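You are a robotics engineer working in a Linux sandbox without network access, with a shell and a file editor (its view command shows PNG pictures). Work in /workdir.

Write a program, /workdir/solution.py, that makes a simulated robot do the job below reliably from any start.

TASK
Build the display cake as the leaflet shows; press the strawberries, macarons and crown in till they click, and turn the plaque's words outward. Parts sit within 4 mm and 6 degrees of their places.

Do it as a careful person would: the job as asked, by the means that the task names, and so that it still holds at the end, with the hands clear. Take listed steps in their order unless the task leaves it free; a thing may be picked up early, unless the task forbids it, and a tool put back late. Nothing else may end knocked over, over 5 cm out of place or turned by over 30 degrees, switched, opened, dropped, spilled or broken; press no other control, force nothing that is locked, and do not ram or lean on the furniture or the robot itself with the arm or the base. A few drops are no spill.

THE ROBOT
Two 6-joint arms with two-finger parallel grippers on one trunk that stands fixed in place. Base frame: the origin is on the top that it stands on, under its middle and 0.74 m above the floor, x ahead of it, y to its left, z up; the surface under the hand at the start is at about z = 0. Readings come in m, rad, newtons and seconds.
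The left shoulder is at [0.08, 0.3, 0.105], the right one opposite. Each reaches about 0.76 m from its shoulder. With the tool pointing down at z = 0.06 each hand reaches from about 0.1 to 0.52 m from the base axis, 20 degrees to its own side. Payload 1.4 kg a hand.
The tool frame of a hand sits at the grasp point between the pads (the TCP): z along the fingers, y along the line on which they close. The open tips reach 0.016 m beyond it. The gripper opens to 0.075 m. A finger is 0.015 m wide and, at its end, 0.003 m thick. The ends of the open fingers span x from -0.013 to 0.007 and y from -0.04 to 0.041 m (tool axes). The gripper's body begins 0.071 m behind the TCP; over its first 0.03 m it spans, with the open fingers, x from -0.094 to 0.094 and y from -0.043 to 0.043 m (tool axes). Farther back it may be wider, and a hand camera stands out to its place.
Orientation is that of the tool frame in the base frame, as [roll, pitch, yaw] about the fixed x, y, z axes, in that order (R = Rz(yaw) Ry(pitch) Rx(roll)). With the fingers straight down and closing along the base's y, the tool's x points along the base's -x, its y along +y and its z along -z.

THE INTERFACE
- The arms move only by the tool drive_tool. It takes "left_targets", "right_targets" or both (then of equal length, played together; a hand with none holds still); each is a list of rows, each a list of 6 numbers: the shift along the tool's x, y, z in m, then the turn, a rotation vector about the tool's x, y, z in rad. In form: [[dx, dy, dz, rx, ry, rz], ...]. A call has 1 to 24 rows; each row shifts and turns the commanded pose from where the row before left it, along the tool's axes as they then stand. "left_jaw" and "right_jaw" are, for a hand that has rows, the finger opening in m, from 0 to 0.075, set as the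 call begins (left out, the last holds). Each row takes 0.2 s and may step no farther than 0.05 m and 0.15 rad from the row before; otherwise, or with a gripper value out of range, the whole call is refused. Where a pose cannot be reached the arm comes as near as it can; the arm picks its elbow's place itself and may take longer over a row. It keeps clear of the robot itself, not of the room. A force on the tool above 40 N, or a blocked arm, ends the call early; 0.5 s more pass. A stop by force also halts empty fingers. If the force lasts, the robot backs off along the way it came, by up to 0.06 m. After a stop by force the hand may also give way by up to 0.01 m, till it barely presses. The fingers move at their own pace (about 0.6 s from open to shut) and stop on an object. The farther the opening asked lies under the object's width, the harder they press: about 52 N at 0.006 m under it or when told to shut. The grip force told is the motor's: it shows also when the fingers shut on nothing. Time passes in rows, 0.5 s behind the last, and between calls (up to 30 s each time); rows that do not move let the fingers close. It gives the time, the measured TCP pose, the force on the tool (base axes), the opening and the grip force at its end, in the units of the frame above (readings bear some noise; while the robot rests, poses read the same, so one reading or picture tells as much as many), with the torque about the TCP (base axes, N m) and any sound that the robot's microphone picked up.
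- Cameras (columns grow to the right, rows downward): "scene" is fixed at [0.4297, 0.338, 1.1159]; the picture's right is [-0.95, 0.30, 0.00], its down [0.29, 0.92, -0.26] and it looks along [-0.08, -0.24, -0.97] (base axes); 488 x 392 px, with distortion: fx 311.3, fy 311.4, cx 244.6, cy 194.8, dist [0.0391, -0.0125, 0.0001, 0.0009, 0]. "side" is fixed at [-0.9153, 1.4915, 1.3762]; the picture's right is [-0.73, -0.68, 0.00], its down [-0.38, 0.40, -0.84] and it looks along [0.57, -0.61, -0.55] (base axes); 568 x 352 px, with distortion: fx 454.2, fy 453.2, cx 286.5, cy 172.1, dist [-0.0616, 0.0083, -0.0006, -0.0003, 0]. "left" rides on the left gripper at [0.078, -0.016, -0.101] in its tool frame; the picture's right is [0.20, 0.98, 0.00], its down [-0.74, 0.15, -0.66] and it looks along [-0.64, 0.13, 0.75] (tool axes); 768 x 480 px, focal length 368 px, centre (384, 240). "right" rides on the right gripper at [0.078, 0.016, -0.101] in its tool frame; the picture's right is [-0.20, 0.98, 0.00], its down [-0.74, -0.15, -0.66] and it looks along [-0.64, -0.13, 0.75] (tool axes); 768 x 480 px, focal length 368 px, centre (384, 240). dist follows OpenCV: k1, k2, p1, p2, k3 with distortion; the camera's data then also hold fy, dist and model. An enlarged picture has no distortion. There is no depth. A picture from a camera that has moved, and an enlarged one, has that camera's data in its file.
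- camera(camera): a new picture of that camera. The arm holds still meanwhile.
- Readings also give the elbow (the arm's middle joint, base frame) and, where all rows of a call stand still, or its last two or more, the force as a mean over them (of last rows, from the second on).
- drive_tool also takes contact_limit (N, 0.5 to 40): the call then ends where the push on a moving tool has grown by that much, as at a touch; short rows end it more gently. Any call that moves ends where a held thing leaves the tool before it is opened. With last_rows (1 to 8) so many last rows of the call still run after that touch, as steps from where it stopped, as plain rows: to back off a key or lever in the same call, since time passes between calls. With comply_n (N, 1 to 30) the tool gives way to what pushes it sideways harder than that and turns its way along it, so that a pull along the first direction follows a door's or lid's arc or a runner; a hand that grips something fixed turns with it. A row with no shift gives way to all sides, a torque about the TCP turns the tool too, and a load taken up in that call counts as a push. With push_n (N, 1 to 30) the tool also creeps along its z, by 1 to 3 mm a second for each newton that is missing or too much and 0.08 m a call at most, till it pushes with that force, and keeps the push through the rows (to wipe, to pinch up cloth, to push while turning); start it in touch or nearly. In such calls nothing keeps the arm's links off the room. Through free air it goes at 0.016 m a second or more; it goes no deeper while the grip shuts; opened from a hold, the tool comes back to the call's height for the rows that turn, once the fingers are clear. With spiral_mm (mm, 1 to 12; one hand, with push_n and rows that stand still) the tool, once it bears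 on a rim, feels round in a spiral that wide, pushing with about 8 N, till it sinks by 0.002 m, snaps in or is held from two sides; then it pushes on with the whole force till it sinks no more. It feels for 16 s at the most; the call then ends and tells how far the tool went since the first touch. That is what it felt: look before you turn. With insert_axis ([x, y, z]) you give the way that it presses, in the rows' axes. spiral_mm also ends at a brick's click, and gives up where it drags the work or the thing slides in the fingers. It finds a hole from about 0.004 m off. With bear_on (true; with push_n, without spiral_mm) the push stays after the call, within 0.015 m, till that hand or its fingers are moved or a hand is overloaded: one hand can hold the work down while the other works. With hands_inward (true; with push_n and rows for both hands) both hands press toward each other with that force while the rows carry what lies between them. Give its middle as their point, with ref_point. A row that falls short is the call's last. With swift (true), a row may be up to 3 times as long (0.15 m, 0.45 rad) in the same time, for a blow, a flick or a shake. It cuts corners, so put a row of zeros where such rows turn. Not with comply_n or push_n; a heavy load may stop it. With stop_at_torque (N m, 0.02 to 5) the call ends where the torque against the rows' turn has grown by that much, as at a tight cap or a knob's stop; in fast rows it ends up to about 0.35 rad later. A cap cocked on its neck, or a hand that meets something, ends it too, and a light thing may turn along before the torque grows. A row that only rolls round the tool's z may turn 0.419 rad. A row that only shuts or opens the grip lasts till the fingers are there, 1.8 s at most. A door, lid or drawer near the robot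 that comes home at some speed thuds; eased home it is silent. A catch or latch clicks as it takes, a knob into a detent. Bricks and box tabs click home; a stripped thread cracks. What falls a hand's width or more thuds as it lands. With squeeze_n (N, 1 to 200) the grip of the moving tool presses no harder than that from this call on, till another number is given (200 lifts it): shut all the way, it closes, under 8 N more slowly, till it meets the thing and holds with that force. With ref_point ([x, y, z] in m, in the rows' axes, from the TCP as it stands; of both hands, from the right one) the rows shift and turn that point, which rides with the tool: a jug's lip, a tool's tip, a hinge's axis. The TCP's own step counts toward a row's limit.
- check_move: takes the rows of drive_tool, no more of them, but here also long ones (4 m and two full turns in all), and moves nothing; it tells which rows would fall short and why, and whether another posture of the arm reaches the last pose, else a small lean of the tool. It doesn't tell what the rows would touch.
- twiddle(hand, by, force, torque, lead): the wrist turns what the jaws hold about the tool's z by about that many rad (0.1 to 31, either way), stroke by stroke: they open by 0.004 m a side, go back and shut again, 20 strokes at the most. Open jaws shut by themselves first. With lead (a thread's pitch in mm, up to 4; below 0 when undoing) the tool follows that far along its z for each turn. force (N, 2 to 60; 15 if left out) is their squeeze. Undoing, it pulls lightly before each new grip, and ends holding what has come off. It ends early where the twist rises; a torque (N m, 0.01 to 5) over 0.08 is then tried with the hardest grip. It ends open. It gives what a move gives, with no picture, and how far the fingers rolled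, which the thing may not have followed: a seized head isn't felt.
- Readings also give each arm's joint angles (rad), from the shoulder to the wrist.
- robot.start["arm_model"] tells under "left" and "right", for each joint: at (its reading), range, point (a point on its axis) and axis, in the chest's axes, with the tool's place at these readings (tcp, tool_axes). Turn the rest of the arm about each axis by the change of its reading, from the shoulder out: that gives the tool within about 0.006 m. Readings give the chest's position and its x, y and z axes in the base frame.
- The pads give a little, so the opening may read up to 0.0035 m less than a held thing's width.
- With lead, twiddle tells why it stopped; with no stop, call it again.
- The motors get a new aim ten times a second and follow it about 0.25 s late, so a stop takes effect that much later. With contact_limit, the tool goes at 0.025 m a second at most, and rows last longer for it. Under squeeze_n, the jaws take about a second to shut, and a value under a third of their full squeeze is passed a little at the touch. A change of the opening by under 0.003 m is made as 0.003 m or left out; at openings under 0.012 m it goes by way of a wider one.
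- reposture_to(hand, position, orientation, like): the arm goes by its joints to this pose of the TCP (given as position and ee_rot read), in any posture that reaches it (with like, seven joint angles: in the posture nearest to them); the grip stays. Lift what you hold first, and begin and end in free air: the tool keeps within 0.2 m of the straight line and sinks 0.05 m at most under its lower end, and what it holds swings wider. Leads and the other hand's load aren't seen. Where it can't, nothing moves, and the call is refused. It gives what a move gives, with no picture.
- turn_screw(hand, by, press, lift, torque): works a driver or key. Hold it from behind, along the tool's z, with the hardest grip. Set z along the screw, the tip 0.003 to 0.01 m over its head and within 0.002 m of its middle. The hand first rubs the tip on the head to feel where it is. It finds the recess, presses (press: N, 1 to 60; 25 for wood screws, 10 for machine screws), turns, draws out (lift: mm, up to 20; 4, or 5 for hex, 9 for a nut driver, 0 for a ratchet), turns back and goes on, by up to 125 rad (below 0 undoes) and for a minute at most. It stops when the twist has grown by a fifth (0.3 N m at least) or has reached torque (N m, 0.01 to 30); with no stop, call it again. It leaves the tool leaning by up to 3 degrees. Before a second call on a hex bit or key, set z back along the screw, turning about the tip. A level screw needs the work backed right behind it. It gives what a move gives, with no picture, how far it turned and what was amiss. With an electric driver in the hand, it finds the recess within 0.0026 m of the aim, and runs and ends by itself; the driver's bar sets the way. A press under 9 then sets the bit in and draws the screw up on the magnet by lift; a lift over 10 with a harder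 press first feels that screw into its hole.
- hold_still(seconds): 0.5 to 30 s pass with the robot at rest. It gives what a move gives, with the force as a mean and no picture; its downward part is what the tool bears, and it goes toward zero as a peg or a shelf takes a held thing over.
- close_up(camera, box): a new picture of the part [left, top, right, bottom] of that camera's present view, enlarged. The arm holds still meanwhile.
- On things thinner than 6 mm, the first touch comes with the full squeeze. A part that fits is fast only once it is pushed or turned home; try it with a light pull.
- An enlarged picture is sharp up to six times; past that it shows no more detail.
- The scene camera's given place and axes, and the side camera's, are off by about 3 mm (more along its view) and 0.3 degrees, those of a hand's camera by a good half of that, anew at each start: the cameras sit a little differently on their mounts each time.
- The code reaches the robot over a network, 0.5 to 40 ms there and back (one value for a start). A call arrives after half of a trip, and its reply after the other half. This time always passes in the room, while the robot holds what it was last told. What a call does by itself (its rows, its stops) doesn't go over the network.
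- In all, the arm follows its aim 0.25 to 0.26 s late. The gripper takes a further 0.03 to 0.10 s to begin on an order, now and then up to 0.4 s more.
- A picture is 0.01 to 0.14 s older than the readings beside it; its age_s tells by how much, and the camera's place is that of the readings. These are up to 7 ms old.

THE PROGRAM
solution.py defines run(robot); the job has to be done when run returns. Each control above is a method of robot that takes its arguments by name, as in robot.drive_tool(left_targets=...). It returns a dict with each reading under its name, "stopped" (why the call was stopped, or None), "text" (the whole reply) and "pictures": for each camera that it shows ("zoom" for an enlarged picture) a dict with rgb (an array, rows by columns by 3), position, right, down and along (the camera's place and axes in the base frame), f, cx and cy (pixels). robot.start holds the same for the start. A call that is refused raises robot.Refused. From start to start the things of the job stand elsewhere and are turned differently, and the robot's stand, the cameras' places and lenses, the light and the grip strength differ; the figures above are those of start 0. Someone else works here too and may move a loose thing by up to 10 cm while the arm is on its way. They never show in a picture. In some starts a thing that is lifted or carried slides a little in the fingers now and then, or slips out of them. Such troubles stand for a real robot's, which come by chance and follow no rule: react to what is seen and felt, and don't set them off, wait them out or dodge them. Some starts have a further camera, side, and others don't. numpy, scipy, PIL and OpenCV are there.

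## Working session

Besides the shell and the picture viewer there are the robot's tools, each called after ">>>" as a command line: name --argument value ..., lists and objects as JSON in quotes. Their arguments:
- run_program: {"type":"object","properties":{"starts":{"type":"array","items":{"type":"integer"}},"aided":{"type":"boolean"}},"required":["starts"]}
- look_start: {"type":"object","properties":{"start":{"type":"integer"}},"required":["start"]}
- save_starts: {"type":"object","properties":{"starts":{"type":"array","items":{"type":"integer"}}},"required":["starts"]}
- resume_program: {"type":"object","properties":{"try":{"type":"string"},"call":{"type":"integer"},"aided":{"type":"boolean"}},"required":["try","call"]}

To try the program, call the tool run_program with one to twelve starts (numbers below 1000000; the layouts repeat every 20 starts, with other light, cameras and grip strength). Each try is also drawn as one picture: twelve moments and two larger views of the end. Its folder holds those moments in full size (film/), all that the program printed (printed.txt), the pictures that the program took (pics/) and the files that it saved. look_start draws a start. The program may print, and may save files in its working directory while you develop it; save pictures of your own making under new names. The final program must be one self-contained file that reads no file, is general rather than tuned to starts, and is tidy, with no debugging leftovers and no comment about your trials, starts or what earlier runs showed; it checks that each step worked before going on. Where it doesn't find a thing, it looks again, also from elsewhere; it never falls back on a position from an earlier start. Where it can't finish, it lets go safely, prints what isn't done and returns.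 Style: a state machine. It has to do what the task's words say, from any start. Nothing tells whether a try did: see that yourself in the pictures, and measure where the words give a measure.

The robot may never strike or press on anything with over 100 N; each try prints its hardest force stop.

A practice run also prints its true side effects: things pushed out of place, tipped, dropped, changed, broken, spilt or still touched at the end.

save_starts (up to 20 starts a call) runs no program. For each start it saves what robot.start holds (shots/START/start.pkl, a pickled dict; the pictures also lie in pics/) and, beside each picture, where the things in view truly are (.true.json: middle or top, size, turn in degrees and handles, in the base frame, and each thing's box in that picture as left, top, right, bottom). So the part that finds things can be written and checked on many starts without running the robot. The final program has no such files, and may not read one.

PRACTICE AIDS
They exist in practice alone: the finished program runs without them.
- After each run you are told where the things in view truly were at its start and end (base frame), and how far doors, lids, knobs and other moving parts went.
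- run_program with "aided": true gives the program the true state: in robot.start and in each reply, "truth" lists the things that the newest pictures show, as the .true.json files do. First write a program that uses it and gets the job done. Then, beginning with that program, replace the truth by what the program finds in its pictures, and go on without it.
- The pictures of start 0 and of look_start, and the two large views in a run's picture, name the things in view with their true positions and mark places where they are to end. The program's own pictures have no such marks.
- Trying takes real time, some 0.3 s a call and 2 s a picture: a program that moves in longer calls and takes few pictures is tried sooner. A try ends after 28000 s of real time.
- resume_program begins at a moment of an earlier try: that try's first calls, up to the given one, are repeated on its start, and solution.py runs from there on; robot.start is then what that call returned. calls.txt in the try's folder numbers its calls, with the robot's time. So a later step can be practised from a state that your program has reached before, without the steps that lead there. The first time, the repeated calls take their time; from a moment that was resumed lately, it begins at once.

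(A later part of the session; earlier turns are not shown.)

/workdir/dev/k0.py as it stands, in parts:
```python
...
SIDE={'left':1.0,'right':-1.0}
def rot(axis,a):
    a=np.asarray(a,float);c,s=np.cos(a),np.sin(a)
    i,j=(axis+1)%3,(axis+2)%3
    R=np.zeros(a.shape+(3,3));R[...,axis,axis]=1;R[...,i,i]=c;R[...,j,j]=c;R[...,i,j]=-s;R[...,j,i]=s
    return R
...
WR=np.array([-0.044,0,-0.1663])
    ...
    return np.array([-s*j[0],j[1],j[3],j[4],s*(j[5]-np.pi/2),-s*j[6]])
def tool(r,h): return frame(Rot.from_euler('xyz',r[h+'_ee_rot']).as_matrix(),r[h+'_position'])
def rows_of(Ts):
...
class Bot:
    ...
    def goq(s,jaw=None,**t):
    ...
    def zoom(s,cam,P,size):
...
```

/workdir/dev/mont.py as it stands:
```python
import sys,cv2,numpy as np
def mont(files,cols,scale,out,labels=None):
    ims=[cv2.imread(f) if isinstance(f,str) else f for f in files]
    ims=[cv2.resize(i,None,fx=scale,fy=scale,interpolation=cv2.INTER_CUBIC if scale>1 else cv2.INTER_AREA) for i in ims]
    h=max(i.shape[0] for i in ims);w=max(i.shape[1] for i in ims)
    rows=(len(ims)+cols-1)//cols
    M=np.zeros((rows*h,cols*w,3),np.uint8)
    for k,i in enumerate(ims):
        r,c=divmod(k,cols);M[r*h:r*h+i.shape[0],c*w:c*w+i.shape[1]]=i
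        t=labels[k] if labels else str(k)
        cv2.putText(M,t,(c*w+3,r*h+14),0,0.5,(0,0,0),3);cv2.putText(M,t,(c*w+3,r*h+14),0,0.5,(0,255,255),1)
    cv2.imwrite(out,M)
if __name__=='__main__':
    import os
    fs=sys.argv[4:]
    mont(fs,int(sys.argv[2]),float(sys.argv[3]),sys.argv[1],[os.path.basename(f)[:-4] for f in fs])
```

>>> run_program --starts '[8]'

```text
start 8: the program ran to its end; ended at 16 s after 16 calls; force stops 0; side effects: none; picture: runs/004_start8/film.png
truly, at the start (base frame, m): display cake middle [0.328, -0.108, 0.039], turned -96.0 degrees; cake pillar middle [0.483, -0.324, 0.009], turned -89.0 degrees; cake pillar middle [0.393, -0.36, 0.046], turned 71.0 degrees; cake pillar middle [0.326, -0.51, 0.046], turned 83.0 degrees; cake pillar middle [0.426, -0.559, 0.036], turned 98.0 degrees; upper tier middle [0.271, -0.341, 0.051], turned -129.0 degrees; model candle middle [0.311, -0.456, 0.039], turned -96.0 degrees; model candle middle [0.267, -0.498, 0.039], turned -96.0 degrees; model candle middle [0.217, -0.446, 0.039], turned -96.0 degrees; model candle middle [0.172, -0.488, 0.039], turned -96.0 degrees; greeting plaque middle [0.285, 0.239, 0.03], turned -96.0 degrees; model strawberry middle [0.259, 0.287, 0.024], turned 26.0 degrees; model macaron middle [0.438, 0.316, 0.013], turned -48.0 degrees; model strawberry middle [0.303, 0.349, 0.014], turned 1.0 degrees; model macaron middle [0.432, 0.019, 0.018], turned 176.0 degrees; model strawberry middle [0.358, 0.351, 0.013], turned 41.0 degrees
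truly, at the end (base frame, m): display cake middle [0.328, -0.108, 0.039], turned -96.0 degrees; cake pillar middle [0.483, -0.324, 0.009], turned -89.0 degrees; cake pillar middle [0.393, -0.36, 0.046], turned 71.0 degrees; cake pillar middle [0.326, -0.51, 0.046], turned 83.0 degrees; cake pillar middle [0.426, -0.559, 0.036], turned 98.0 degrees; upper tier middle [0.271, -0.341, 0.051], turned -129.0 degrees; model candle middle [0.311, -0.456, 0.039], turned -96.0 degrees; model candle middle [0.267, -0.498, 0.039], turned -96.0 degrees; model candle middle [0.217, -0.446, 0.039], turned -96.0 degrees; model candle middle [0.172, -0.488, 0.039], turned -96.0 degrees; greeting plaque middle [0.285, 0.239, 0.03], turned -96.0 degrees; model strawberry middle [0.259, 0.287, 0.024], turned 26.0 degrees; model macaron middle [0.438, 0.316, 0.013], turned -48.0 degrees; model strawberry middle [0.303, 0.349, 0.014], turned 1.0 degrees; model macaron middle [0.432, 0.019, 0.018], turned 176.0 degrees; model strawberry middle [0.358, 0.351, 0.013], turned 41.0 degrees
left t 3.1 qerr [-0.01    0.008  -0.012   0.013   0.0032 -0.007 ] perr [ 0.0009 -0.0023  0.0004]
right t 3.1 qerr [ 0.006   0.     -0.01    0.02   -0.0032  0.01  ] perr [-0.0016  0.0015  0.0004]
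right t 4.2 qerr [ 0.01   -0.023  -0.002   0.0242 -0.0122  0.002 ] perr [-0.0069  0.0027  0.0052]
[[ 0.0015  0.002   1.      0.4861]
 [ 0.0009  1.     -0.002  -0.2973]
 [-1.      0.0009  0.0015  0.3463]
 [ 0.      0.      0.      1.    ]]
right t 7.1 qerr [ 0.003  -0.004  -0.002   0.0022 -0.0092 -0.0088] perr [-0.0012  0.      0.0019]
[[ 0.0058 -0.0047  1.      0.4918]
 [ 0.9999  0.009  -0.0058 -0.256 ]
 [-0.009   0.9999  0.0048  0.387 ]
 [ 0.      0.      0.      1.    ]]
right t 10.0 qerr [ 0.003  -0.005  -0.002   0.0022 -0.0052  0.009 ] perr [-0.0011  0.0006  0.0023]
[[ 0.0037  0.004   1.      0.4919]
 [ 0.008   1.     -0.004  -0.2994]
 [-1.      0.008   0.0037  0.3434]
 [ 0.      0.      0.      1.    ]]
right t 13.0 qerr [ 0.003  -0.004  -0.002   0.0022 -0.0052  0.0088] perr [-0.0013  0.0005  0.0016]
[[-0.0022  0.0028  1.      0.4917]
 [-1.      0.009  -0.0022 -0.3435]
 [-0.009  -1.      0.0028  0.3867]
 [ 0.      0.      0.      1.    ]]
right t 15.9 qerr [ 0.005   0.005  -0.009  -0.017  -0.0052 -0.007 ] perr [ 0.0022 -0.0002  0.0067]
left t 15.9 qerr [-0.007   0.003  -0.007   0.009   0.0072 -0.005 ] perr [-0.0004 -0.0007  0.001 ]
```

```bash
cd /workdir; R=$(ls -d runs/* | tail -1); cat $R/printed.txt | grep qerr; ls $R; python3 dev/mont.py view/a.png 4 1.0 $R/pics/0[0-9][1-9]_*.png $R/pics/010*.png $R/pics/020*.png
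```

```text
left t 3.1 qerr [-0.01    0.008  -0.012   0.013   0.0032 -0.007 ] perr [ 0.0009 -0.0023  0.0004]
right t 3.1 qerr [ 0.006   0.     -0.01    0.02   -0.0032  0.01  ] perr [-0.0016  0.0015  0.0004]
right t 4.2 qerr [ 0.01   -0.023  -0.002   0.0242 -0.0122  0.002 ] perr [-0.0069  0.0027  0.0052]
right t 7.1 qerr [ 0.003  -0.004  -0.002   0.0022 -0.0092 -0.0088] perr [-0.0012  0.      0.0019]
right t 10.0 qerr [ 0.003  -0.005  -0.002   0.0022 -0.0052  0.009 ] perr [-0.0011  0.0006  0.0023]
right t 13.0 qerr [ 0.003  -0.004  -0.002   0.0022 -0.0052  0.0088] perr [-0.0013  0.0005  0.0016]
right t 15.9 qerr [ 0.005   0.005  -0.009  -0.017  -0.0052 -0.007 ] perr [ 0.0022 -0.0002  0.0067]
left t 15.9 qerr [-0.007   0.003  -0.007   0.009   0.0072 -0.005 ] perr [-0.0004 -0.0007  0.001 ]
calls.txt
film
film.png
g-15_0.03.pkl
g0_0.03.pkl
g0_0.075.pkl
g15_0.075.pkl
pics
printed.txt
solution.py[ WARN:0@0.062] global loadsave.cpp:275 findDecoder imread_('runs/004_start8/pics/020*.png'): can't open/read file: check file path/integrity
Traceback (most recent call last):
  File "/workdir/dev/mont.py", line 16, in <module>
    mont(fs,int(sys.argv[2]),float(sys.argv[3]),sys.argv[1],[os.path.basename(f)[:-4] for f in fs])
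    ~~~~^^^^^^^^^^^^^^^^^^^^^^^^^^^^^^^^^^^^^^^^^^^^^^^^^^^^^^^^^^^^^^^^^^^^^^^^^^^^^^^^^^^^^^^^^^^
  File "/workdir/dev/mont.py", line 4, in mont
    ims=[cv2.resize(i,None,fx=scale,fy=scale,interpolation=cv2.INTER_CUBIC if scale>1 else cv2.INTER_AREA) for i in ims]
         ~~~~~~~~~~^^^^^^^^^^^^^^^^^^^^^^^^^^^^^^^^^^^^^^^^^^^^^^^^^^^^^^^^^^^^^^^^^^^^^^^^^^^^^^^^^^^^^^^
cv2.error: OpenCV(4.12.0) /io/opencv/modules/imgproc/src/resize.cpp:4208: error: (-215:Assertion failed) !ssize.empty() in function 'resize'
```

```bash
cd /workdir; R=$(ls -d runs/* | tail -1); python3 dev/mont.py view/a.png 4 0.9 $(ls $R/pics/*.png | grep -v 000_)
```

```text
(no output)
```

View /workdir/view/a.png

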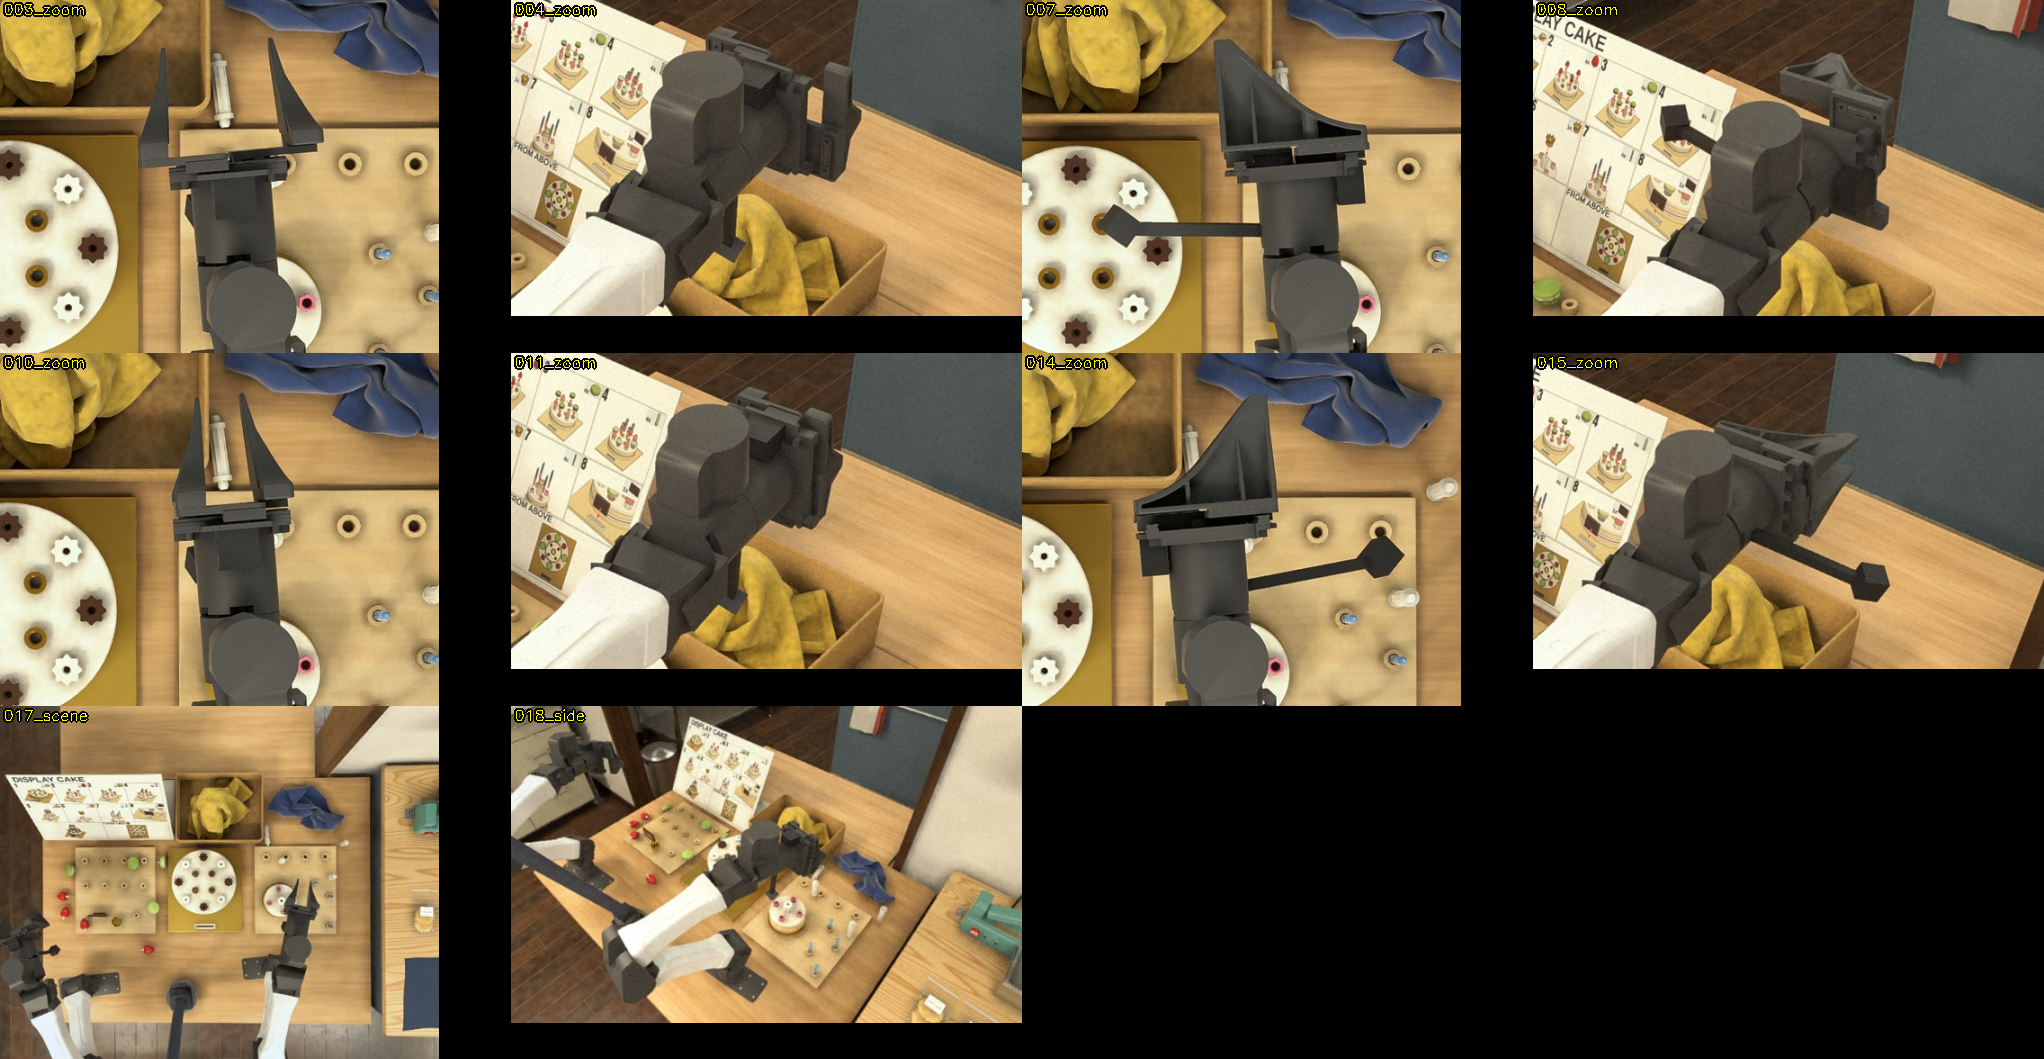

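```bash
cd /workdir; cat > dev/t2.py <<'E'
import pickle,numpy as np,cv2,sys
sys.path.insert(0,'dev')
from k0 import *
from mont import mont
ims=[]
for f,ax,ang,off,depth in (('g15_0.075',0,-4.0,0,0.04),('g0_0.075',1,-4.0,0,-0.044)):
    T,p=pickle.load(open(f'runs/004_start8/{f}.pkl','rb'))
    W=T[:3,3]+T[:3,:3]@WR
    R=rot(2,np.radians(4.0))@T[:3,:3]; t=W-R@WR
    s=4000;U,V=np.meshgrid(np.arange(-0.12,0.12,1/s),np.arange(0.03,-0.21,-1/s))
    L=np.zeros(U.shape+(3,));L[...,ax]=U;L[...,2]=V;L[...,1-ax]=depth
    P=L@R.T+t-p['position'];z=P@p['along']
    im=cv2.remap(p['rgb'][...,::-1].copy(),(p['cx']+p['f']*(P@p['right'])/z).astype('f4'),(p['cy']+p['f']*(P@p['down'])/z).astype('f4'),cv2.INTER_CUBIC)
    im=(255*(im/255.)**0.6).astype('u1')
    for k in range(-12,13,2):
        x=int((k/100+0.12)*s);cv2.line(im,(x,0),(x,959),(255,0,0) if k else (0,0,255),1);cv2.putText(im,str(k*10),(x+2,950),0,0.45,(0,255,255))
    for k in range(2,-21,-2):
        y=int((0.03-k/100)*s);cv2.line(im,(0,y),(959,y),(255,0,0) if k else (0,0,255),1);cv2.putText(im,str(k*10),(2,y-2),0,0.45,(0,255,255))
    ims.append(im)
mont(ims,2,0.9,'view/a.png')
E
python3 dev/t2.py
```

```text
(no output)
```

View /workdir/view/a.png

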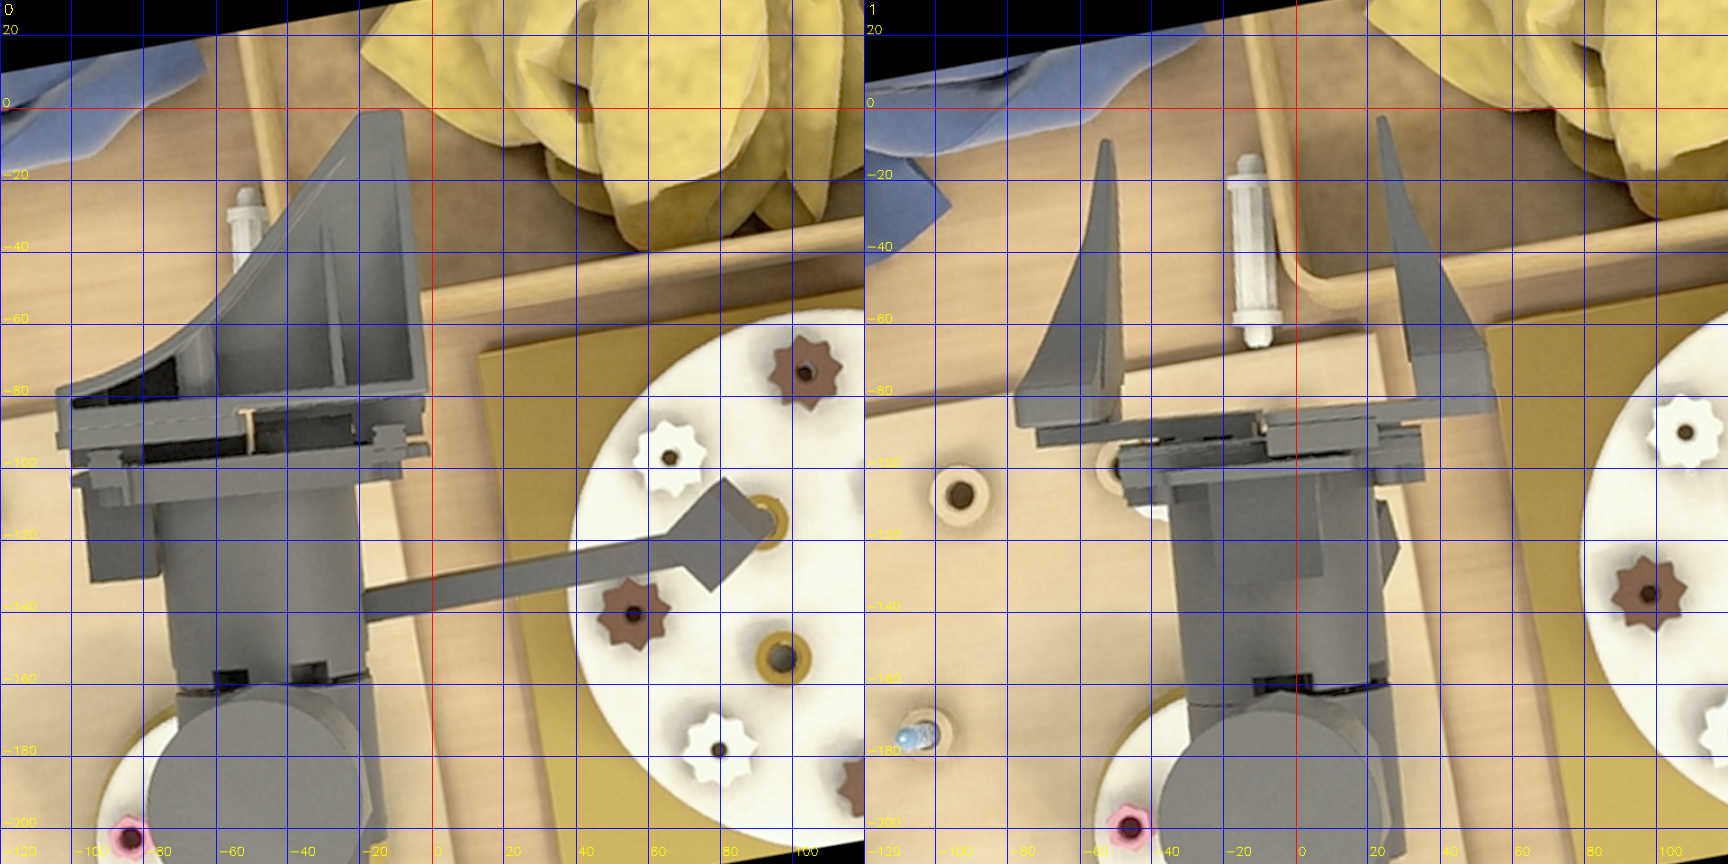

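```bash
cd /workdir
cat dev/k0.py > solution.py; cat >> solution.py <<'E'
def run(robot):
    b=Bot(robot)
    up={h:np.r_[b.q[h][0],-0.3,1.7,0.9,0,0] for h in SIDE}
    b.goq(**up)
    b.goq(left=[1.9,-0.3,1.7,0.9,0,0],right=[-1.9,-0.3,1.7,0.9,0,0])
    c=[t for t in robot.start['truth'] if t['name']=='display cake'][0]
    C=np.array(c['centre']);R=rot(2,np.radians(c['yaw']+90))
    P={}
    P['scene']=robot.camera(camera='scene')['pictures']['scene']
    for n,d,s in (('L',[-0.01,0.29,0],0.46),('R',[0.02,-0.31,0],0.46),('C',[0,0,0],0.3),('B',[0.3,0.3,0.1],0.4)):
        P[n]=b.zoom('scene',C+R@d,s)
    pickle.dump((P,robot.start['truth']),open('survey.pkl','wb'))
E
sed -i "s/; print(h,'t'.*$//" solution.py
```

```text
(no output)
```

>>> run_program --starts '[0,1,2,3,4,5,6,7,8,9]' --aided true

```text
start 0: the program ran to its end; ended at 6 s after 7 calls; force stops 0; side effects: none; picture: runs/005_start0/film.png
truly, at the start (base frame, m): display cake middle [0.334, 0.028, 0.039], turned -97.0 degrees; cake pillar middle [0.529, -0.27, 0.009], turned 85.0 degrees; cake pillar middle [0.429, -0.25, 0.046], turned -112.0 degrees; cake pillar middle [0.391, -0.392, 0.046], turned 78.0 degrees; cake pillar middle [0.374, -0.239, 0.046], turned -36.0 degrees; upper tier middle [0.259, -0.208, 0.051], turned -57.0 degrees; model candle middle [0.362, -0.322, 0.039], turned -94.0 degrees; model candle middle [0.224, -0.359, 0.039], turned -94.0 degrees; greeting plaque middle [0.312, 0.372, 0.03], turned -94.0 degrees; model strawberry middle [0.275, 0.383, 0.023], turned -105.0 degrees; model macaron middle [0.469, 0.374, 0.025], turned -84.0 degrees; model strawberry middle [0.21, 0.339, 0.014], turned -156.0 degrees; model macaron middle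 [0.39, 0.156, 0.018], turned -130.0 degrees; model strawberry middle [0.3, 0.295, 0.024], turned -151.0 degrees; model macaron middle [0.454, 0.298, 0.025], turned 102.0 degrees; model strawberry middle [0.42, 0.537, 0.014], turned 9.0 degrees
truly, at the end (base frame, m): display cake middle [0.334, 0.028, 0.039], turned -97.0 degrees; cake pillar middle [0.529, -0.27, 0.009], turned 85.0 degrees; cake pillar middle [0.429, -0.25, 0.046], turned -112.0 degrees; cake pillar middle [0.391, -0.392, 0.046], turned 78.0 degrees; cake pillar middle [0.374, -0.239, 0.046], turned -36.0 degrees; upper tier middle [0.259, -0.208, 0.051], turned -57.0 degrees; model candle middle [0.224, -0.359, 0.039], turned -94.0 degrees; greeting plaque middle [0.312, 0.372, 0.03], turned -94.0 degrees; model strawberry middle [0.275, 0.383, 0.023], turned -105.0 degrees; model macaron middle [0.469, 0.374, 0.025], turned -84.0 degrees; model strawberry middle [0.21, 0.339, 0.014], turned -156.0 degrees; model macaron middle [0.39, 0.156, 0.018], turned -130.0 degrees; model strawberry middle [0.3, 0.295, 0.024], turned -151.0 degrees; model macaron middle [0.454, 0.298, 0.025], turned 102.0 degrees; model strawberry middle [0.42, 0.537, 0.014], turned 9.0 degrees; model macaron middle [0.476, 0.213, 0.027], turned -94.0 degrees

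start 1: the program ran to its end; ended at 6 s after 7 calls; force stops 0; side effects: none; picture: runs/005_start1/film.png
truly, at the start (base frame, m): display cake middle [0.303, 0.026, 0.039], turned -86.0 degrees; cake pillar middle [0.446, -0.2, 0.046], turned -43.0 degrees; cake pillar middle [0.41, -0.407, 0.036], turned -113.0 degrees; cake pillar middle [0.351, -0.18, 0.046], turned 119.0 degrees; cake pillar middle [0.521, -0.374, 0.012], turned 112.0 degrees; upper tier middle [0.248, -0.232, 0.051], turned 42.0 degrees; model candle middle [0.349, -0.323, 0.039], turned -86.0 degrees; model candle middle [0.312, -0.372, 0.039], turned -86.0 degrees; model candle middle [0.254, -0.328, 0.039], turned -86.0 degrees; model candle middle [0.217, -0.378, 0.039], turned -86.0 degrees; greeting plaque middle [0.207, 0.358, 0.03], turned -86.0 degrees; model strawberry middle [0.243, 0.465, 0.013], turned -138.0 degrees; model macaron middle [0.392, 0.465, 0.015], turned -173.0 degrees; model strawberry middle [0.208, 0.466, 0.014], turned 31.0 degrees; model macaron middle [0.238, 0.189, 0.025], turned -23.0 degrees; model strawberry middle [0.277, 0.431, 0.024], turned 148.0 degrees
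truly, at the end (base frame, m): display cake middle [0.303, 0.026, 0.039], turned -86.0 degrees; cake pillar middle [0.446, -0.2, 0.046], turned -43.0 degrees; cake pillar middle [0.41, -0.407, 0.036], turned -113.0 degrees; cake pillar middle [0.351, -0.18, 0.046], turned 119.0 degrees; cake pillar middle [0.521, -0.374, 0.012], turned 112.0 degrees; upper tier middle [0.248, -0.232, 0.051], turned 42.0 degrees; model candle middle [0.349, -0.323, 0.039], turned -86.0 degrees; model candle middle [0.312, -0.372, 0.039], turned -86.0 degrees; model candle middle [0.254, -0.328, 0.039], turned -86.0 degrees; model candle middle [0.217, -0.378, 0.039], turned -86.0 degrees; greeting plaque middle [0.207, 0.358, 0.03], turned -86.0 degrees; model strawberry middle [0.243, 0.465, 0.013], turned -138.0 degrees; model macaron middle [0.392, 0.465, 0.015], turned -173.0 degrees; model strawberry middle [0.208, 0.466, 0.014], turned 31.0 degrees; model macaron middle [0.238, 0.189, 0.025], turned -23.0 degrees; model strawberry middle [0.277, 0.431, 0.024], turned 148.0 degrees

start 2: the program ran to its end; ended at 5 s after 7 calls; force stops 0; side effects: none; picture: runs/005_start2/film.png
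truly, at the start (base frame, m): display cake middle [0.303, 0.096, 0.039], turned -82.0 degrees; cake pillar middle [0.396, -0.213, 0.046], turned 99.0 degrees; cake pillar middle [0.398, -0.155, 0.046], turned -10.0 degrees; cake pillar middle [0.283, -0.291, 0.046], turned -34.0 degrees; cake pillar middle [0.45, -0.335, 0.036], turned 12.0 degrees; upper tier middle [0.277, -0.118, 0.051], turned -84.0 degrees; model candle middle [0.358, -0.249, 0.039], turned -90.0 degrees; model candle middle [0.318, -0.296, 0.039], turned -90.0 degrees; model candle middle [0.263, -0.25, 0.039], turned -90.0 degrees; model candle middle [0.223, -0.297, 0.039], turned -90.0 degrees; greeting plaque middle [0.253, 0.438, 0.03], turned -90.0 degrees; model strawberry middle [0.204, 0.508, 0.023], turned 112.0 degrees; model macaron middle [0.459, 0.495, 0.023], turned -23.0 degrees; model strawberry middle [0.302, 0.536, 0.013], turned -23.0 degrees; model macaron middle [0.428, 0.422, 0.027], turned -90.0 degrees; model strawberry middle [0.299, 0.474, 0.023], turned 31.0 degrees
truly, at the end (base frame, m): display cake middle [0.303, 0.096, 0.039], turned -82.0 degrees; cake pillar middle [0.396, -0.213, 0.046], turned 99.0 degrees; cake pillar middle [0.398, -0.155, 0.046], turned -10.0 degrees; cake pillar middle [0.283, -0.291, 0.046], turned -34.0 degrees; cake pillar middle [0.45, -0.335, 0.036], turned 12.0 degrees; upper tier middle [0.277, -0.118, 0.051], turned -84.0 degrees; model candle middle [0.358, -0.249, 0.039], turned -90.0 degrees; model candle middle [0.318, -0.296, 0.039], turned -90.0 degrees; model candle middle [0.263, -0.25, 0.039], turned -90.0 degrees; model candle middle [0.223, -0.297, 0.039], turned -90.0 degrees; greeting plaque middle [0.253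, 0.438, 0.03], turned -90.0 degrees; model strawberry middle [0.204, 0.508, 0.023], turned 112.0 degrees; model macaron middle [0.459, 0.495, 0.023], turned -23.0 degrees; model strawberry middle [0.302, 0.536, 0.013], turned -23.0 degrees; model macaron middle [0.428, 0.422, 0.027], turned -90.0 degrees; model strawberry middle [0.299, 0.474, 0.023], turned 31.0 degrees

start 3: the program ran to its end; ended at 6 s after 7 calls; force stops 0; side effects: none; picture: runs/005_start3/film.png
truly, at the start (base frame, m): display cake middle [0.368, -0.019, 0.039], turned -83.0 degrees; cake pillar middle [0.53, -0.272, 0.046], turned 62.0 degrees; cake pillar middle [0.484, -0.413, 0.046], turned 9.0 degrees; cake pillar middle [0.485, -0.357, 0.046], turned 79.0 degrees; cake pillar middle [0.399, -0.382, 0.046], turned 124.0 degrees; upper tier middle [0.357, -0.267, 0.051], turned -83.0 degrees; model candle middle [0.429, -0.362, 0.039], turned -83.0 degrees; model candle middle [0.395, -0.413, 0.039], turned -83.0 degrees; model candle middle [0.335, -0.373, 0.039], turned -83.0 degrees; model candle middle [0.301, -0.425, 0.039], turned -83.0 degrees; greeting plaque middle [0.248, 0.312, 0.03], turned -83.0 degrees; model strawberry middle [0.25, 0.237, 0.024], turned -52.0 degrees; model macaron middle [0.405, 0.429, 0.013], turned -30.0 degrees; model strawberry middle [0.308, 0.358, 0.024], turned 38.0 degrees; model macaron middle [0.424, 0.315, 0.027], turned -83.0 degrees; model strawberry middle [0.153, 0.148, 0.013], turned 163.0 degrees
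truly, at the end (base frame, m): display cake middle [0.368, -0.019, 0.039], turned -83.0 degrees; cake pillar middle [0.53, -0.272, 0.046], turned 62.0 degrees; cake pillar middle [0.484, -0.413, 0.046], turned 9.0 degrees; cake pillar middle [0.485, -0.357, 0.046], turned 79.0 degrees; cake pillar middle [0.399, -0.382, 0.046], turned 124.0 degrees; upper tier middle [0.357, -0.267, 0.051], turned -83.0 degrees; model candle middle [0.335, -0.373, 0.039], turned -83.0 degrees; model candle middle [0.301, -0.425, 0.039], turned -83.0 degrees; greeting plaque middle [0.248, 0.312, 0.03], turned -83.0 degrees; model strawberry middle [0.25, 0.237, 0.024], turned -52.0 degrees; model macaron middle [0.405, 0.429, 0.013], turned -30.0 degrees; model strawberry middle [0.308, 0.358, 0.024], turned 38.0 degrees; model macaron middle [0.424, 0.315, 0.027], turned -83.0 degrees; model strawberry middle [0.153, 0.148, 0.013], turned 163.0 degrees; model macaron middle [0.431, 0.251, 0.027], turned -83.0 degrees; model strawberry middle [0.3, 0.431, 0.014], turned 57.0 degrees

start 4: the program ran to its end; ended at 6 s after 7 calls; force stops 0; side effects: none; picture: runs/005_start4/film.png
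truly, at the start (base frame, m): display cake middle [0.326, 0.118, 0.039], turned -85.0 degrees; cake pillar middle [0.427, -0.278, 0.046], turned 85.0 degrees; cake pillar middle [0.375, -0.258, 0.046], turned 57.0 degrees; cake pillar middle [0.484, -0.16, 0.046], turned 1.0 degrees; cake pillar middle [0.37, -0.323, 0.036], turned 17.0 degrees; upper tier middle [0.347, -0.115, 0.051], turned 122.0 degrees; model candle middle [0.378, -0.227, 0.039], turned -85.0 degrees; model candle middle [0.343, -0.278, 0.039], turned -85.0 degrees; greeting plaque middle [0.215, 0.449, 0.03], turned -85.0 degrees; model strawberry middle [0.188, 0.469, 0.023], turned -18.0 degrees; model macaron middle [0.413, 0.516, 0.025], turned -108.0 degrees; model strawberry middle [0.27, 0.465, 0.023], turned 16.0 degrees; model macaron middle [0.348, 0.438, 0.025], turned -178.0 degrees; model strawberry middle [0.25, 0.569, 0.014], turned 111.0 degrees; model macaron middle [0.397, 0.383, 0.027], turned -85.0 degrees; model strawberry middle [0.12, 0.371, 0.013], turned -82.0 degrees
truly, at the end (base frame, m): display cake middle [0.326, 0.118, 0.039], turned -85.0 degrees; cake pillar middle [0.427, -0.278, 0.046], turned 85.0 degrees; cake pillar middle [0.375, -0.258, 0.046], turned 57.0 degrees; cake pillar middle [0.484, -0.16, 0.046], turned 1.0 degrees; cake pillar middle [0.37, -0.323, 0.036], turned 17.0 degrees; upper tier middle [0.347, -0.115, 0.051], turned 122.0 degrees; greeting plaque middle [0.215, 0.449, 0.03], turned -85.0 degrees; model strawberry middle [0.188, 0.469, 0.023], turned -18.0 degrees; model macaron middle [0.413, 0.516, 0.025], turned -108.0 degrees; model strawberry middle [0.27, 0.465, 0.023], turned 16.0 degrees; model macaron middle [0.348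, 0.438, 0.025], turned -178.0 degrees; model strawberry middle [0.25, 0.569, 0.014], turned 111.0 degrees; model macaron middle [0.397, 0.383, 0.027], turned -85.0 degrees; model strawberry middle [0.12, 0.371, 0.013], turned -82.0 degrees; model macaron middle [0.398, 0.289, 0.025], turned -107.0 degrees; model crown middle [0.212, 0.386, 0.026], turned 27.0 degrees

start 5: the program ran to its end; ended at 6 s after 7 calls; force stops 0; side effects: none; picture: runs/005_start5/film.png
truly, at the start (base frame, m): display cake middle [0.348, 0.034, 0.039], turned -95.0 degrees; cake pillar middle [0.385, -0.386, 0.046], turned -115.0 degrees; cake pillar middle [0.25, -0.416, 0.036], turned -68.0 degrees; cake pillar middle [0.433, -0.103, 0.014], turned -176.0 degrees; cake pillar middle [0.371, -0.423, 0.036], turned 167.0 degrees; upper tier middle [0.292, -0.205, 0.051], turned 97.0 degrees; model candle middle [0.348, -0.334, 0.039], turned -94.0 degrees; model candle middle [0.305, -0.378, 0.039], turned -94.0 degrees; model candle middle [0.253, -0.328, 0.039], turned -94.0 degrees; model candle middle [0.21, -0.372, 0.039], turned -94.0 degrees; greeting plaque middle [0.294, 0.359, 0.03], turned -94.0 degrees; model strawberry middle [0.204, 0.265, 0.014], turned -143.0 degrees; model macaron middle [0.473, 0.446, 0.013], turned -157.0 degrees; model strawberry middle [0.347, 0.297, 0.024], turned -7.0 degrees; model macaron middle [0.468, 0.33, 0.027], turned -94.0 degrees; model strawberry middle [0.322, 0.473, 0.013], turned 102.0 degrees
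truly, at the end (base frame, m): display cake middle [0.348, 0.034, 0.039], turned -95.0 degrees; cake pillar middle [0.385, -0.386, 0.046], turned -115.0 degrees; cake pillar middle [0.25, -0.416, 0.036], turned -68.0 degrees; cake pillar middle [0.433, -0.103, 0.014], turned -176.0 degrees; cake pillar middle [0.371, -0.423, 0.036], turned 167.0 degrees; upper tier middle [0.292, -0.205, 0.051], turned 97.0 degrees; model candle middle [0.348, -0.334, 0.039], turned -94.0 degrees; model candle middle [0.305, -0.378, 0.039], turned -94.0 degrees; model candle middle [0.253, -0.328, 0.039], turned -94.0 degrees; model candle middle [0.21, -0.372, 0.039], turned -94.0 degrees; greeting plaque middle [0.294, 0.359, 0.03], turned -94.0 degrees; model strawberry middle [0.204, 0.265, 0.014], turned -143.0 degrees; model macaron middle [0.473, 0.446, 0.013], turned -157.0 degrees; model strawberry middle [0.347, 0.297, 0.024], turned -7.0 degrees; model macaron middle [0.468, 0.33, 0.027], turned -94.0 degrees; model strawberry middle [0.322, 0.473, 0.013], turned 102.0 degrees

start 6: the program ran to its end; ended at 6 s after 7 calls; force stops 0; side effects: none; picture: runs/005_start6/film.png
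truly, at the start (base frame, m): display cake middle [0.364, -0.109, 0.039], turned -80.0 degrees; cake pillar middle [0.421, -0.238, 0.016], turned 176.0 degrees; cake pillar middle [0.503, -0.264, 0.046], turned 46.0 degrees; cake pillar middle [0.445, -0.528, 0.046], turned -82.0 degrees; cake pillar middle [0.443, -0.305, 0.046], turned -11.0 degrees; upper tier middle [0.34, -0.366, 0.051], turned -87.0 degrees; model candle middle [0.435, -0.459, 0.039], turned -83.0 degrees; model candle middle [0.4, -0.51, 0.039], turned -83.0 degrees; model candle middle [0.34, -0.47, 0.039], turned -83.0 degrees; model candle middle [0.306, -0.521, 0.039], turned -83.0 degrees; greeting plaque middle [0.254, 0.213, 0.03], turned -83.0 degrees; model strawberry middle [0.218, 0.319, 0.014], turned 172.0 degrees; model macaron middle [0.395, 0.273, 0.025], turned -169.0 degrees; model strawberry middle [0.18, 0.131, 0.013], turned 147.0 degrees; model macaron middle [0.387, 0.21, 0.025], turned -83.0 degrees; model strawberry middle [0.358, 0.143, 0.034], turned -83.0 degrees
truly, at the end (base frame, m): display cake middle [0.364, -0.109, 0.039], turned -80.0 degrees; cake pillar middle [0.421, -0.238, 0.016], turned 176.0 degrees; cake pillar middle [0.503, -0.264, 0.046], turned 46.0 degrees; cake pillar middle [0.445, -0.528, 0.046], turned -82.0 degrees; cake pillar middle [0.443, -0.305, 0.046], turned -11.0 degrees; upper tier middle [0.34, -0.366, 0.051], turned -87.0 degrees; model candle middle [0.435, -0.459, 0.039], turned -83.0 degrees; model candle middle [0.4, -0.51, 0.039], turned -83.0 degrees; model candle middle [0.34, -0.47, 0.039], turned -83.0 degrees; model candle middle [0.306, -0.521, 0.039], turned -83.0 degrees; greeting plaque middle [0.254,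 0.213, 0.03], turned -83.0 degrees; model strawberry middle [0.218, 0.319, 0.014], turned 172.0 degrees; model macaron middle [0.395, 0.273, 0.025], turned -169.0 degrees; model strawberry middle [0.18, 0.131, 0.013], turned 147.0 degrees; model macaron middle [0.387, 0.21, 0.025], turned -83.0 degrees; model strawberry middle [0.358, 0.143, 0.034], turned -83.0 degrees

start 7: the program ran to its end; ended at 6 s after 7 calls; force stops 0; side effects: none; picture: runs/005_start7/film.png
truly, at the start (base frame, m): display cake middle [0.368, -0.01, 0.039], turned -84.0 degrees; cake pillar middle [0.403, -0.452, 0.036], turned -81.0 degrees; cake pillar middle [0.584, -0.343, 0.012], turned -82.0 degrees; cake pillar middle [0.45, -0.256, 0.046], turned 39.0 degrees; cake pillar middle [0.478, -0.437, 0.036], turned 113.0 degrees; upper tier middle [0.303, -0.234, 0.051], turned 153.0 degrees; model candle middle [0.421, -0.355, 0.039], turned -84.0 degrees; model candle middle [0.386, -0.405, 0.039], turned -84.0 degrees; model candle middle [0.327, -0.364, 0.039], turned -84.0 degrees; model candle middle [0.291, -0.415, 0.039], turned -84.0 degrees; greeting plaque middle [0.256, 0.32, 0.03], turned -84.0 degrees; model strawberry middle [0.23, 0.182, 0.023], turned -26.0 degrees; model macaron middle [0.425, 0.383, 0.027], turned -84.0 degrees; model strawberry middle [0.136, 0.166, 0.013], turned -163.0 degrees; model macaron middle [0.369, 0.285, 0.023], turned -86.0 degrees; model strawberry middle [0.3, 0.243, 0.024], turned 17.0 degrees
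truly, at the end (base frame, m): display cake middle [0.368, -0.01, 0.039], turned -84.0 degrees; cake pillar middle [0.403, -0.452, 0.036], turned -81.0 degrees; cake pillar middle [0.584, -0.343, 0.012], turned -82.0 degrees; cake pillar middle [0.45, -0.256, 0.046], turned 39.0 degrees; cake pillar middle [0.478, -0.437, 0.036], turned 113.0 degrees; upper tier middle [0.303, -0.234, 0.051], turned 153.0 degrees; model candle middle [0.421, -0.355, 0.039], turned -84.0 degrees; model candle middle [0.386, -0.405, 0.039], turned -84.0 degrees; model candle middle [0.327, -0.364, 0.039], turned -84.0 degrees; model candle middle [0.291, -0.415, 0.039], turned -84.0 degrees; greeting plaque middle [0.256, 0.32, 0.03], turned -84.0 degrees; model strawberry middle [0.23, 0.182, 0.023], turned -26.0 degrees; model macaron middle [0.425, 0.383, 0.027], turned -84.0 degrees; model strawberry middle [0.136, 0.166, 0.013], turned -163.0 degrees; model macaron middle [0.369, 0.285, 0.023], turned -86.0 degrees; model strawberry middle [0.3, 0.243, 0.024], turned 17.0 degrees

start 8: the program ran to its end; ended at 5 s after 7 calls; force stops 0; side effects: none; picture: runs/005_start8/film.png
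truly, at the start (base frame, m): display cake middle [0.328, -0.108, 0.039], turned -96.0 degrees; cake pillar middle [0.483, -0.324, 0.009], turned -89.0 degrees; cake pillar middle [0.393, -0.36, 0.046], turned 71.0 degrees; cake pillar middle [0.326, -0.51, 0.046], turned 83.0 degrees; cake pillar middle [0.426, -0.559, 0.036], turned 98.0 degrees; upper tier middle [0.271, -0.341, 0.051], turned -129.0 degrees; model candle middle [0.311, -0.456, 0.039], turned -96.0 degrees; model candle middle [0.267, -0.498, 0.039], turned -96.0 degrees; model candle middle [0.217, -0.446, 0.039], turned -96.0 degrees; model candle middle [0.172, -0.488, 0.039], turned -96.0 degrees; greeting plaque middle [0.285, 0.239, 0.03], turned -96.0 degrees; model strawberry middle [0.259, 0.287, 0.024], turned 26.0 degrees; model macaron middle [0.438, 0.316, 0.013], turned -48.0 degrees; model strawberry middle [0.303, 0.349, 0.014], turned 1.0 degrees; model macaron middle [0.432, 0.019, 0.018], turned 176.0 degrees; model strawberry middle [0.358, 0.351, 0.013], turned 41.0 degrees
truly, at the end (base frame, m): display cake middle [0.328, -0.108, 0.039], turned -96.0 degrees; cake pillar middle [0.483, -0.324, 0.009], turned -89.0 degrees; cake pillar middle [0.393, -0.36, 0.046], turned 71.0 degrees; cake pillar middle [0.326, -0.51, 0.046], turned 83.0 degrees; cake pillar middle [0.426, -0.559, 0.036], turned 98.0 degrees; upper tier middle [0.271, -0.341, 0.051], turned -129.0 degrees; model candle middle [0.311, -0.456, 0.039], turned -96.0 degrees; model candle middle [0.267, -0.498, 0.039], turned -96.0 degrees; model candle middle [0.217, -0.446, 0.039], turned -96.0 degrees; model candle middle [0.172, -0.488, 0.039], turned -96.0 degrees; greeting plaque middle [0.285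, 0.239, 0.03], turned -96.0 degrees; model strawberry middle [0.259, 0.287, 0.024], turned 26.0 degrees; model macaron middle [0.438, 0.316, 0.013], turned -48.0 degrees; model strawberry middle [0.303, 0.349, 0.014], turned 1.0 degrees; model macaron middle [0.432, 0.019, 0.018], turned 176.0 degrees; model strawberry middle [0.358, 0.351, 0.013], turned 41.0 degrees

start 9: the program ran to its end; ended at 6 s after 7 calls; force stops 0; side effects: none; picture: runs/005_start9/film.png
truly, at the start (base frame, m): display cake middle [0.306, -0.018, 0.039], turned -93.0 degrees; cake pillar middle [0.383, -0.193, 0.046], turned -48.0 degrees; cake pillar middle [0.353, -0.411, 0.046], turned -44.0 degrees; cake pillar middle [0.382, -0.352, 0.046], turned 122.0 degrees; cake pillar middle [0.276, -0.474, 0.009], turned -2.0 degrees; upper tier middle [0.26, -0.223, 0.051], turned -172.0 degrees; model candle middle [0.326, -0.353, 0.039], turned -93.0 degrees; model candle middle [0.283, -0.398, 0.039], turned -93.0 degrees; model candle middle [0.231, -0.349, 0.039], turned -93.0 degrees; model candle middle [0.189, -0.394, 0.039], turned -93.0 degrees; greeting plaque middle [0.259, 0.339, 0.03], turned -93.0 degrees; model strawberry middle [0.168, 0.3, 0.014], turned 74.0 degrees; model macaron middle [0.458, 0.407, 0.025], turned -145.0 degrees; model strawberry middle [0.316, 0.444, 0.013], turned -66.0 degrees; model macaron middle [0.372, 0.35, 0.025], turned -76.0 degrees; model strawberry middle [0.343, 0.286, 0.024], turned 150.0 degrees
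truly, at the end (base frame, m): display cake middle [0.306, -0.018, 0.039], turned -93.0 degrees; cake pillar middle [0.383, -0.193, 0.046], turned -48.0 degrees; cake pillar middle [0.353, -0.411, 0.046], turned -44.0 degrees; cake pillar middle [0.382, -0.352, 0.046], turned 122.0 degrees; cake pillar middle [0.276, -0.474, 0.009], turned -2.0 degrees; upper tier middle [0.26, -0.223, 0.051], turned -172.0 degrees; model candle middle [0.326, -0.353, 0.039], turned -93.0 degrees; model candle middle [0.283, -0.398, 0.039], turned -93.0 degrees; model candle middle [0.231, -0.349, 0.039], turned -93.0 degrees; model candle middle [0.189, -0.394, 0.039], turned -93.0 degrees; greeting plaque middle [0.259, 0.339, 0.03], turned -93.0 degrees; model strawberry middle [0.168, 0.3, 0.014], turned 74.0 degrees; model macaron middle [0.458, 0.407, 0.025], turned -145.0 degrees; model strawberry middle [0.316, 0.444, 0.013], turned -66.0 degrees; model macaron middle [0.372, 0.35, 0.025], turned -76.0 degrees; model strawberry middle [0.343, 0.286, 0.024], turned 150.0 degrees
```

```bash
cd /workdir; ls runs
```

```text
002_start8
003_start8
004_start8
005_start0
005_start1
005_start2
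005_start3
005_start4
005_start5
005_start6
005_start7
005_start8
005_start9
```

```bash
cd /workdir; cat > dev/t3.py <<'E'
import pickle,numpy as np,cv2,sys,glob
sys.path.insert(0,'dev')
from k0 import *
from mont import mont
def ortho(p,x0,x1,y0,y1,s,z=0.015):
    Y,X=np.meshgrid(np.arange(y1,y0,-1/s),np.arange(x1,x0,-1/s))
    P=np.stack([X,Y,0*X+z],-1)-p['position'];d=P@p['along']
    return cv2.remap(p['rgb'][...,::-1].copy(),(p['cx']+p['f']*(P@p['right'])/d).astype('f4'),(p['cy']+p['f']*(P@p['down'])/d).astype('f4'),cv2.INTER_CUBIC)
if __name__=='__main__':
    L=[];Rr=[];lab=[]
    for d in sorted(glob.glob('runs/'+sys.argv[1]+'_start*')):
        P,tr=pickle.load(open(d+'/survey.pkl','rb'));c=tr[0]['centre'];lab.append(d.split('start')[1])
        L.append(ortho(P['L'],c[0]-0.25,c[0]+0.2,c[1]+0.08,c[1]+0.54,880));Rr.append(ortho(P['R'],c[0]-0.17,c[0]+0.28,c[1]-0.54,c[1]-0.08,880))
    mont(L,5,1,'view/a.png',lab);mont(Rr,5,1,'view/b.png',lab)
E
python3 dev/t3.py 005
```

```text
(no output)
```

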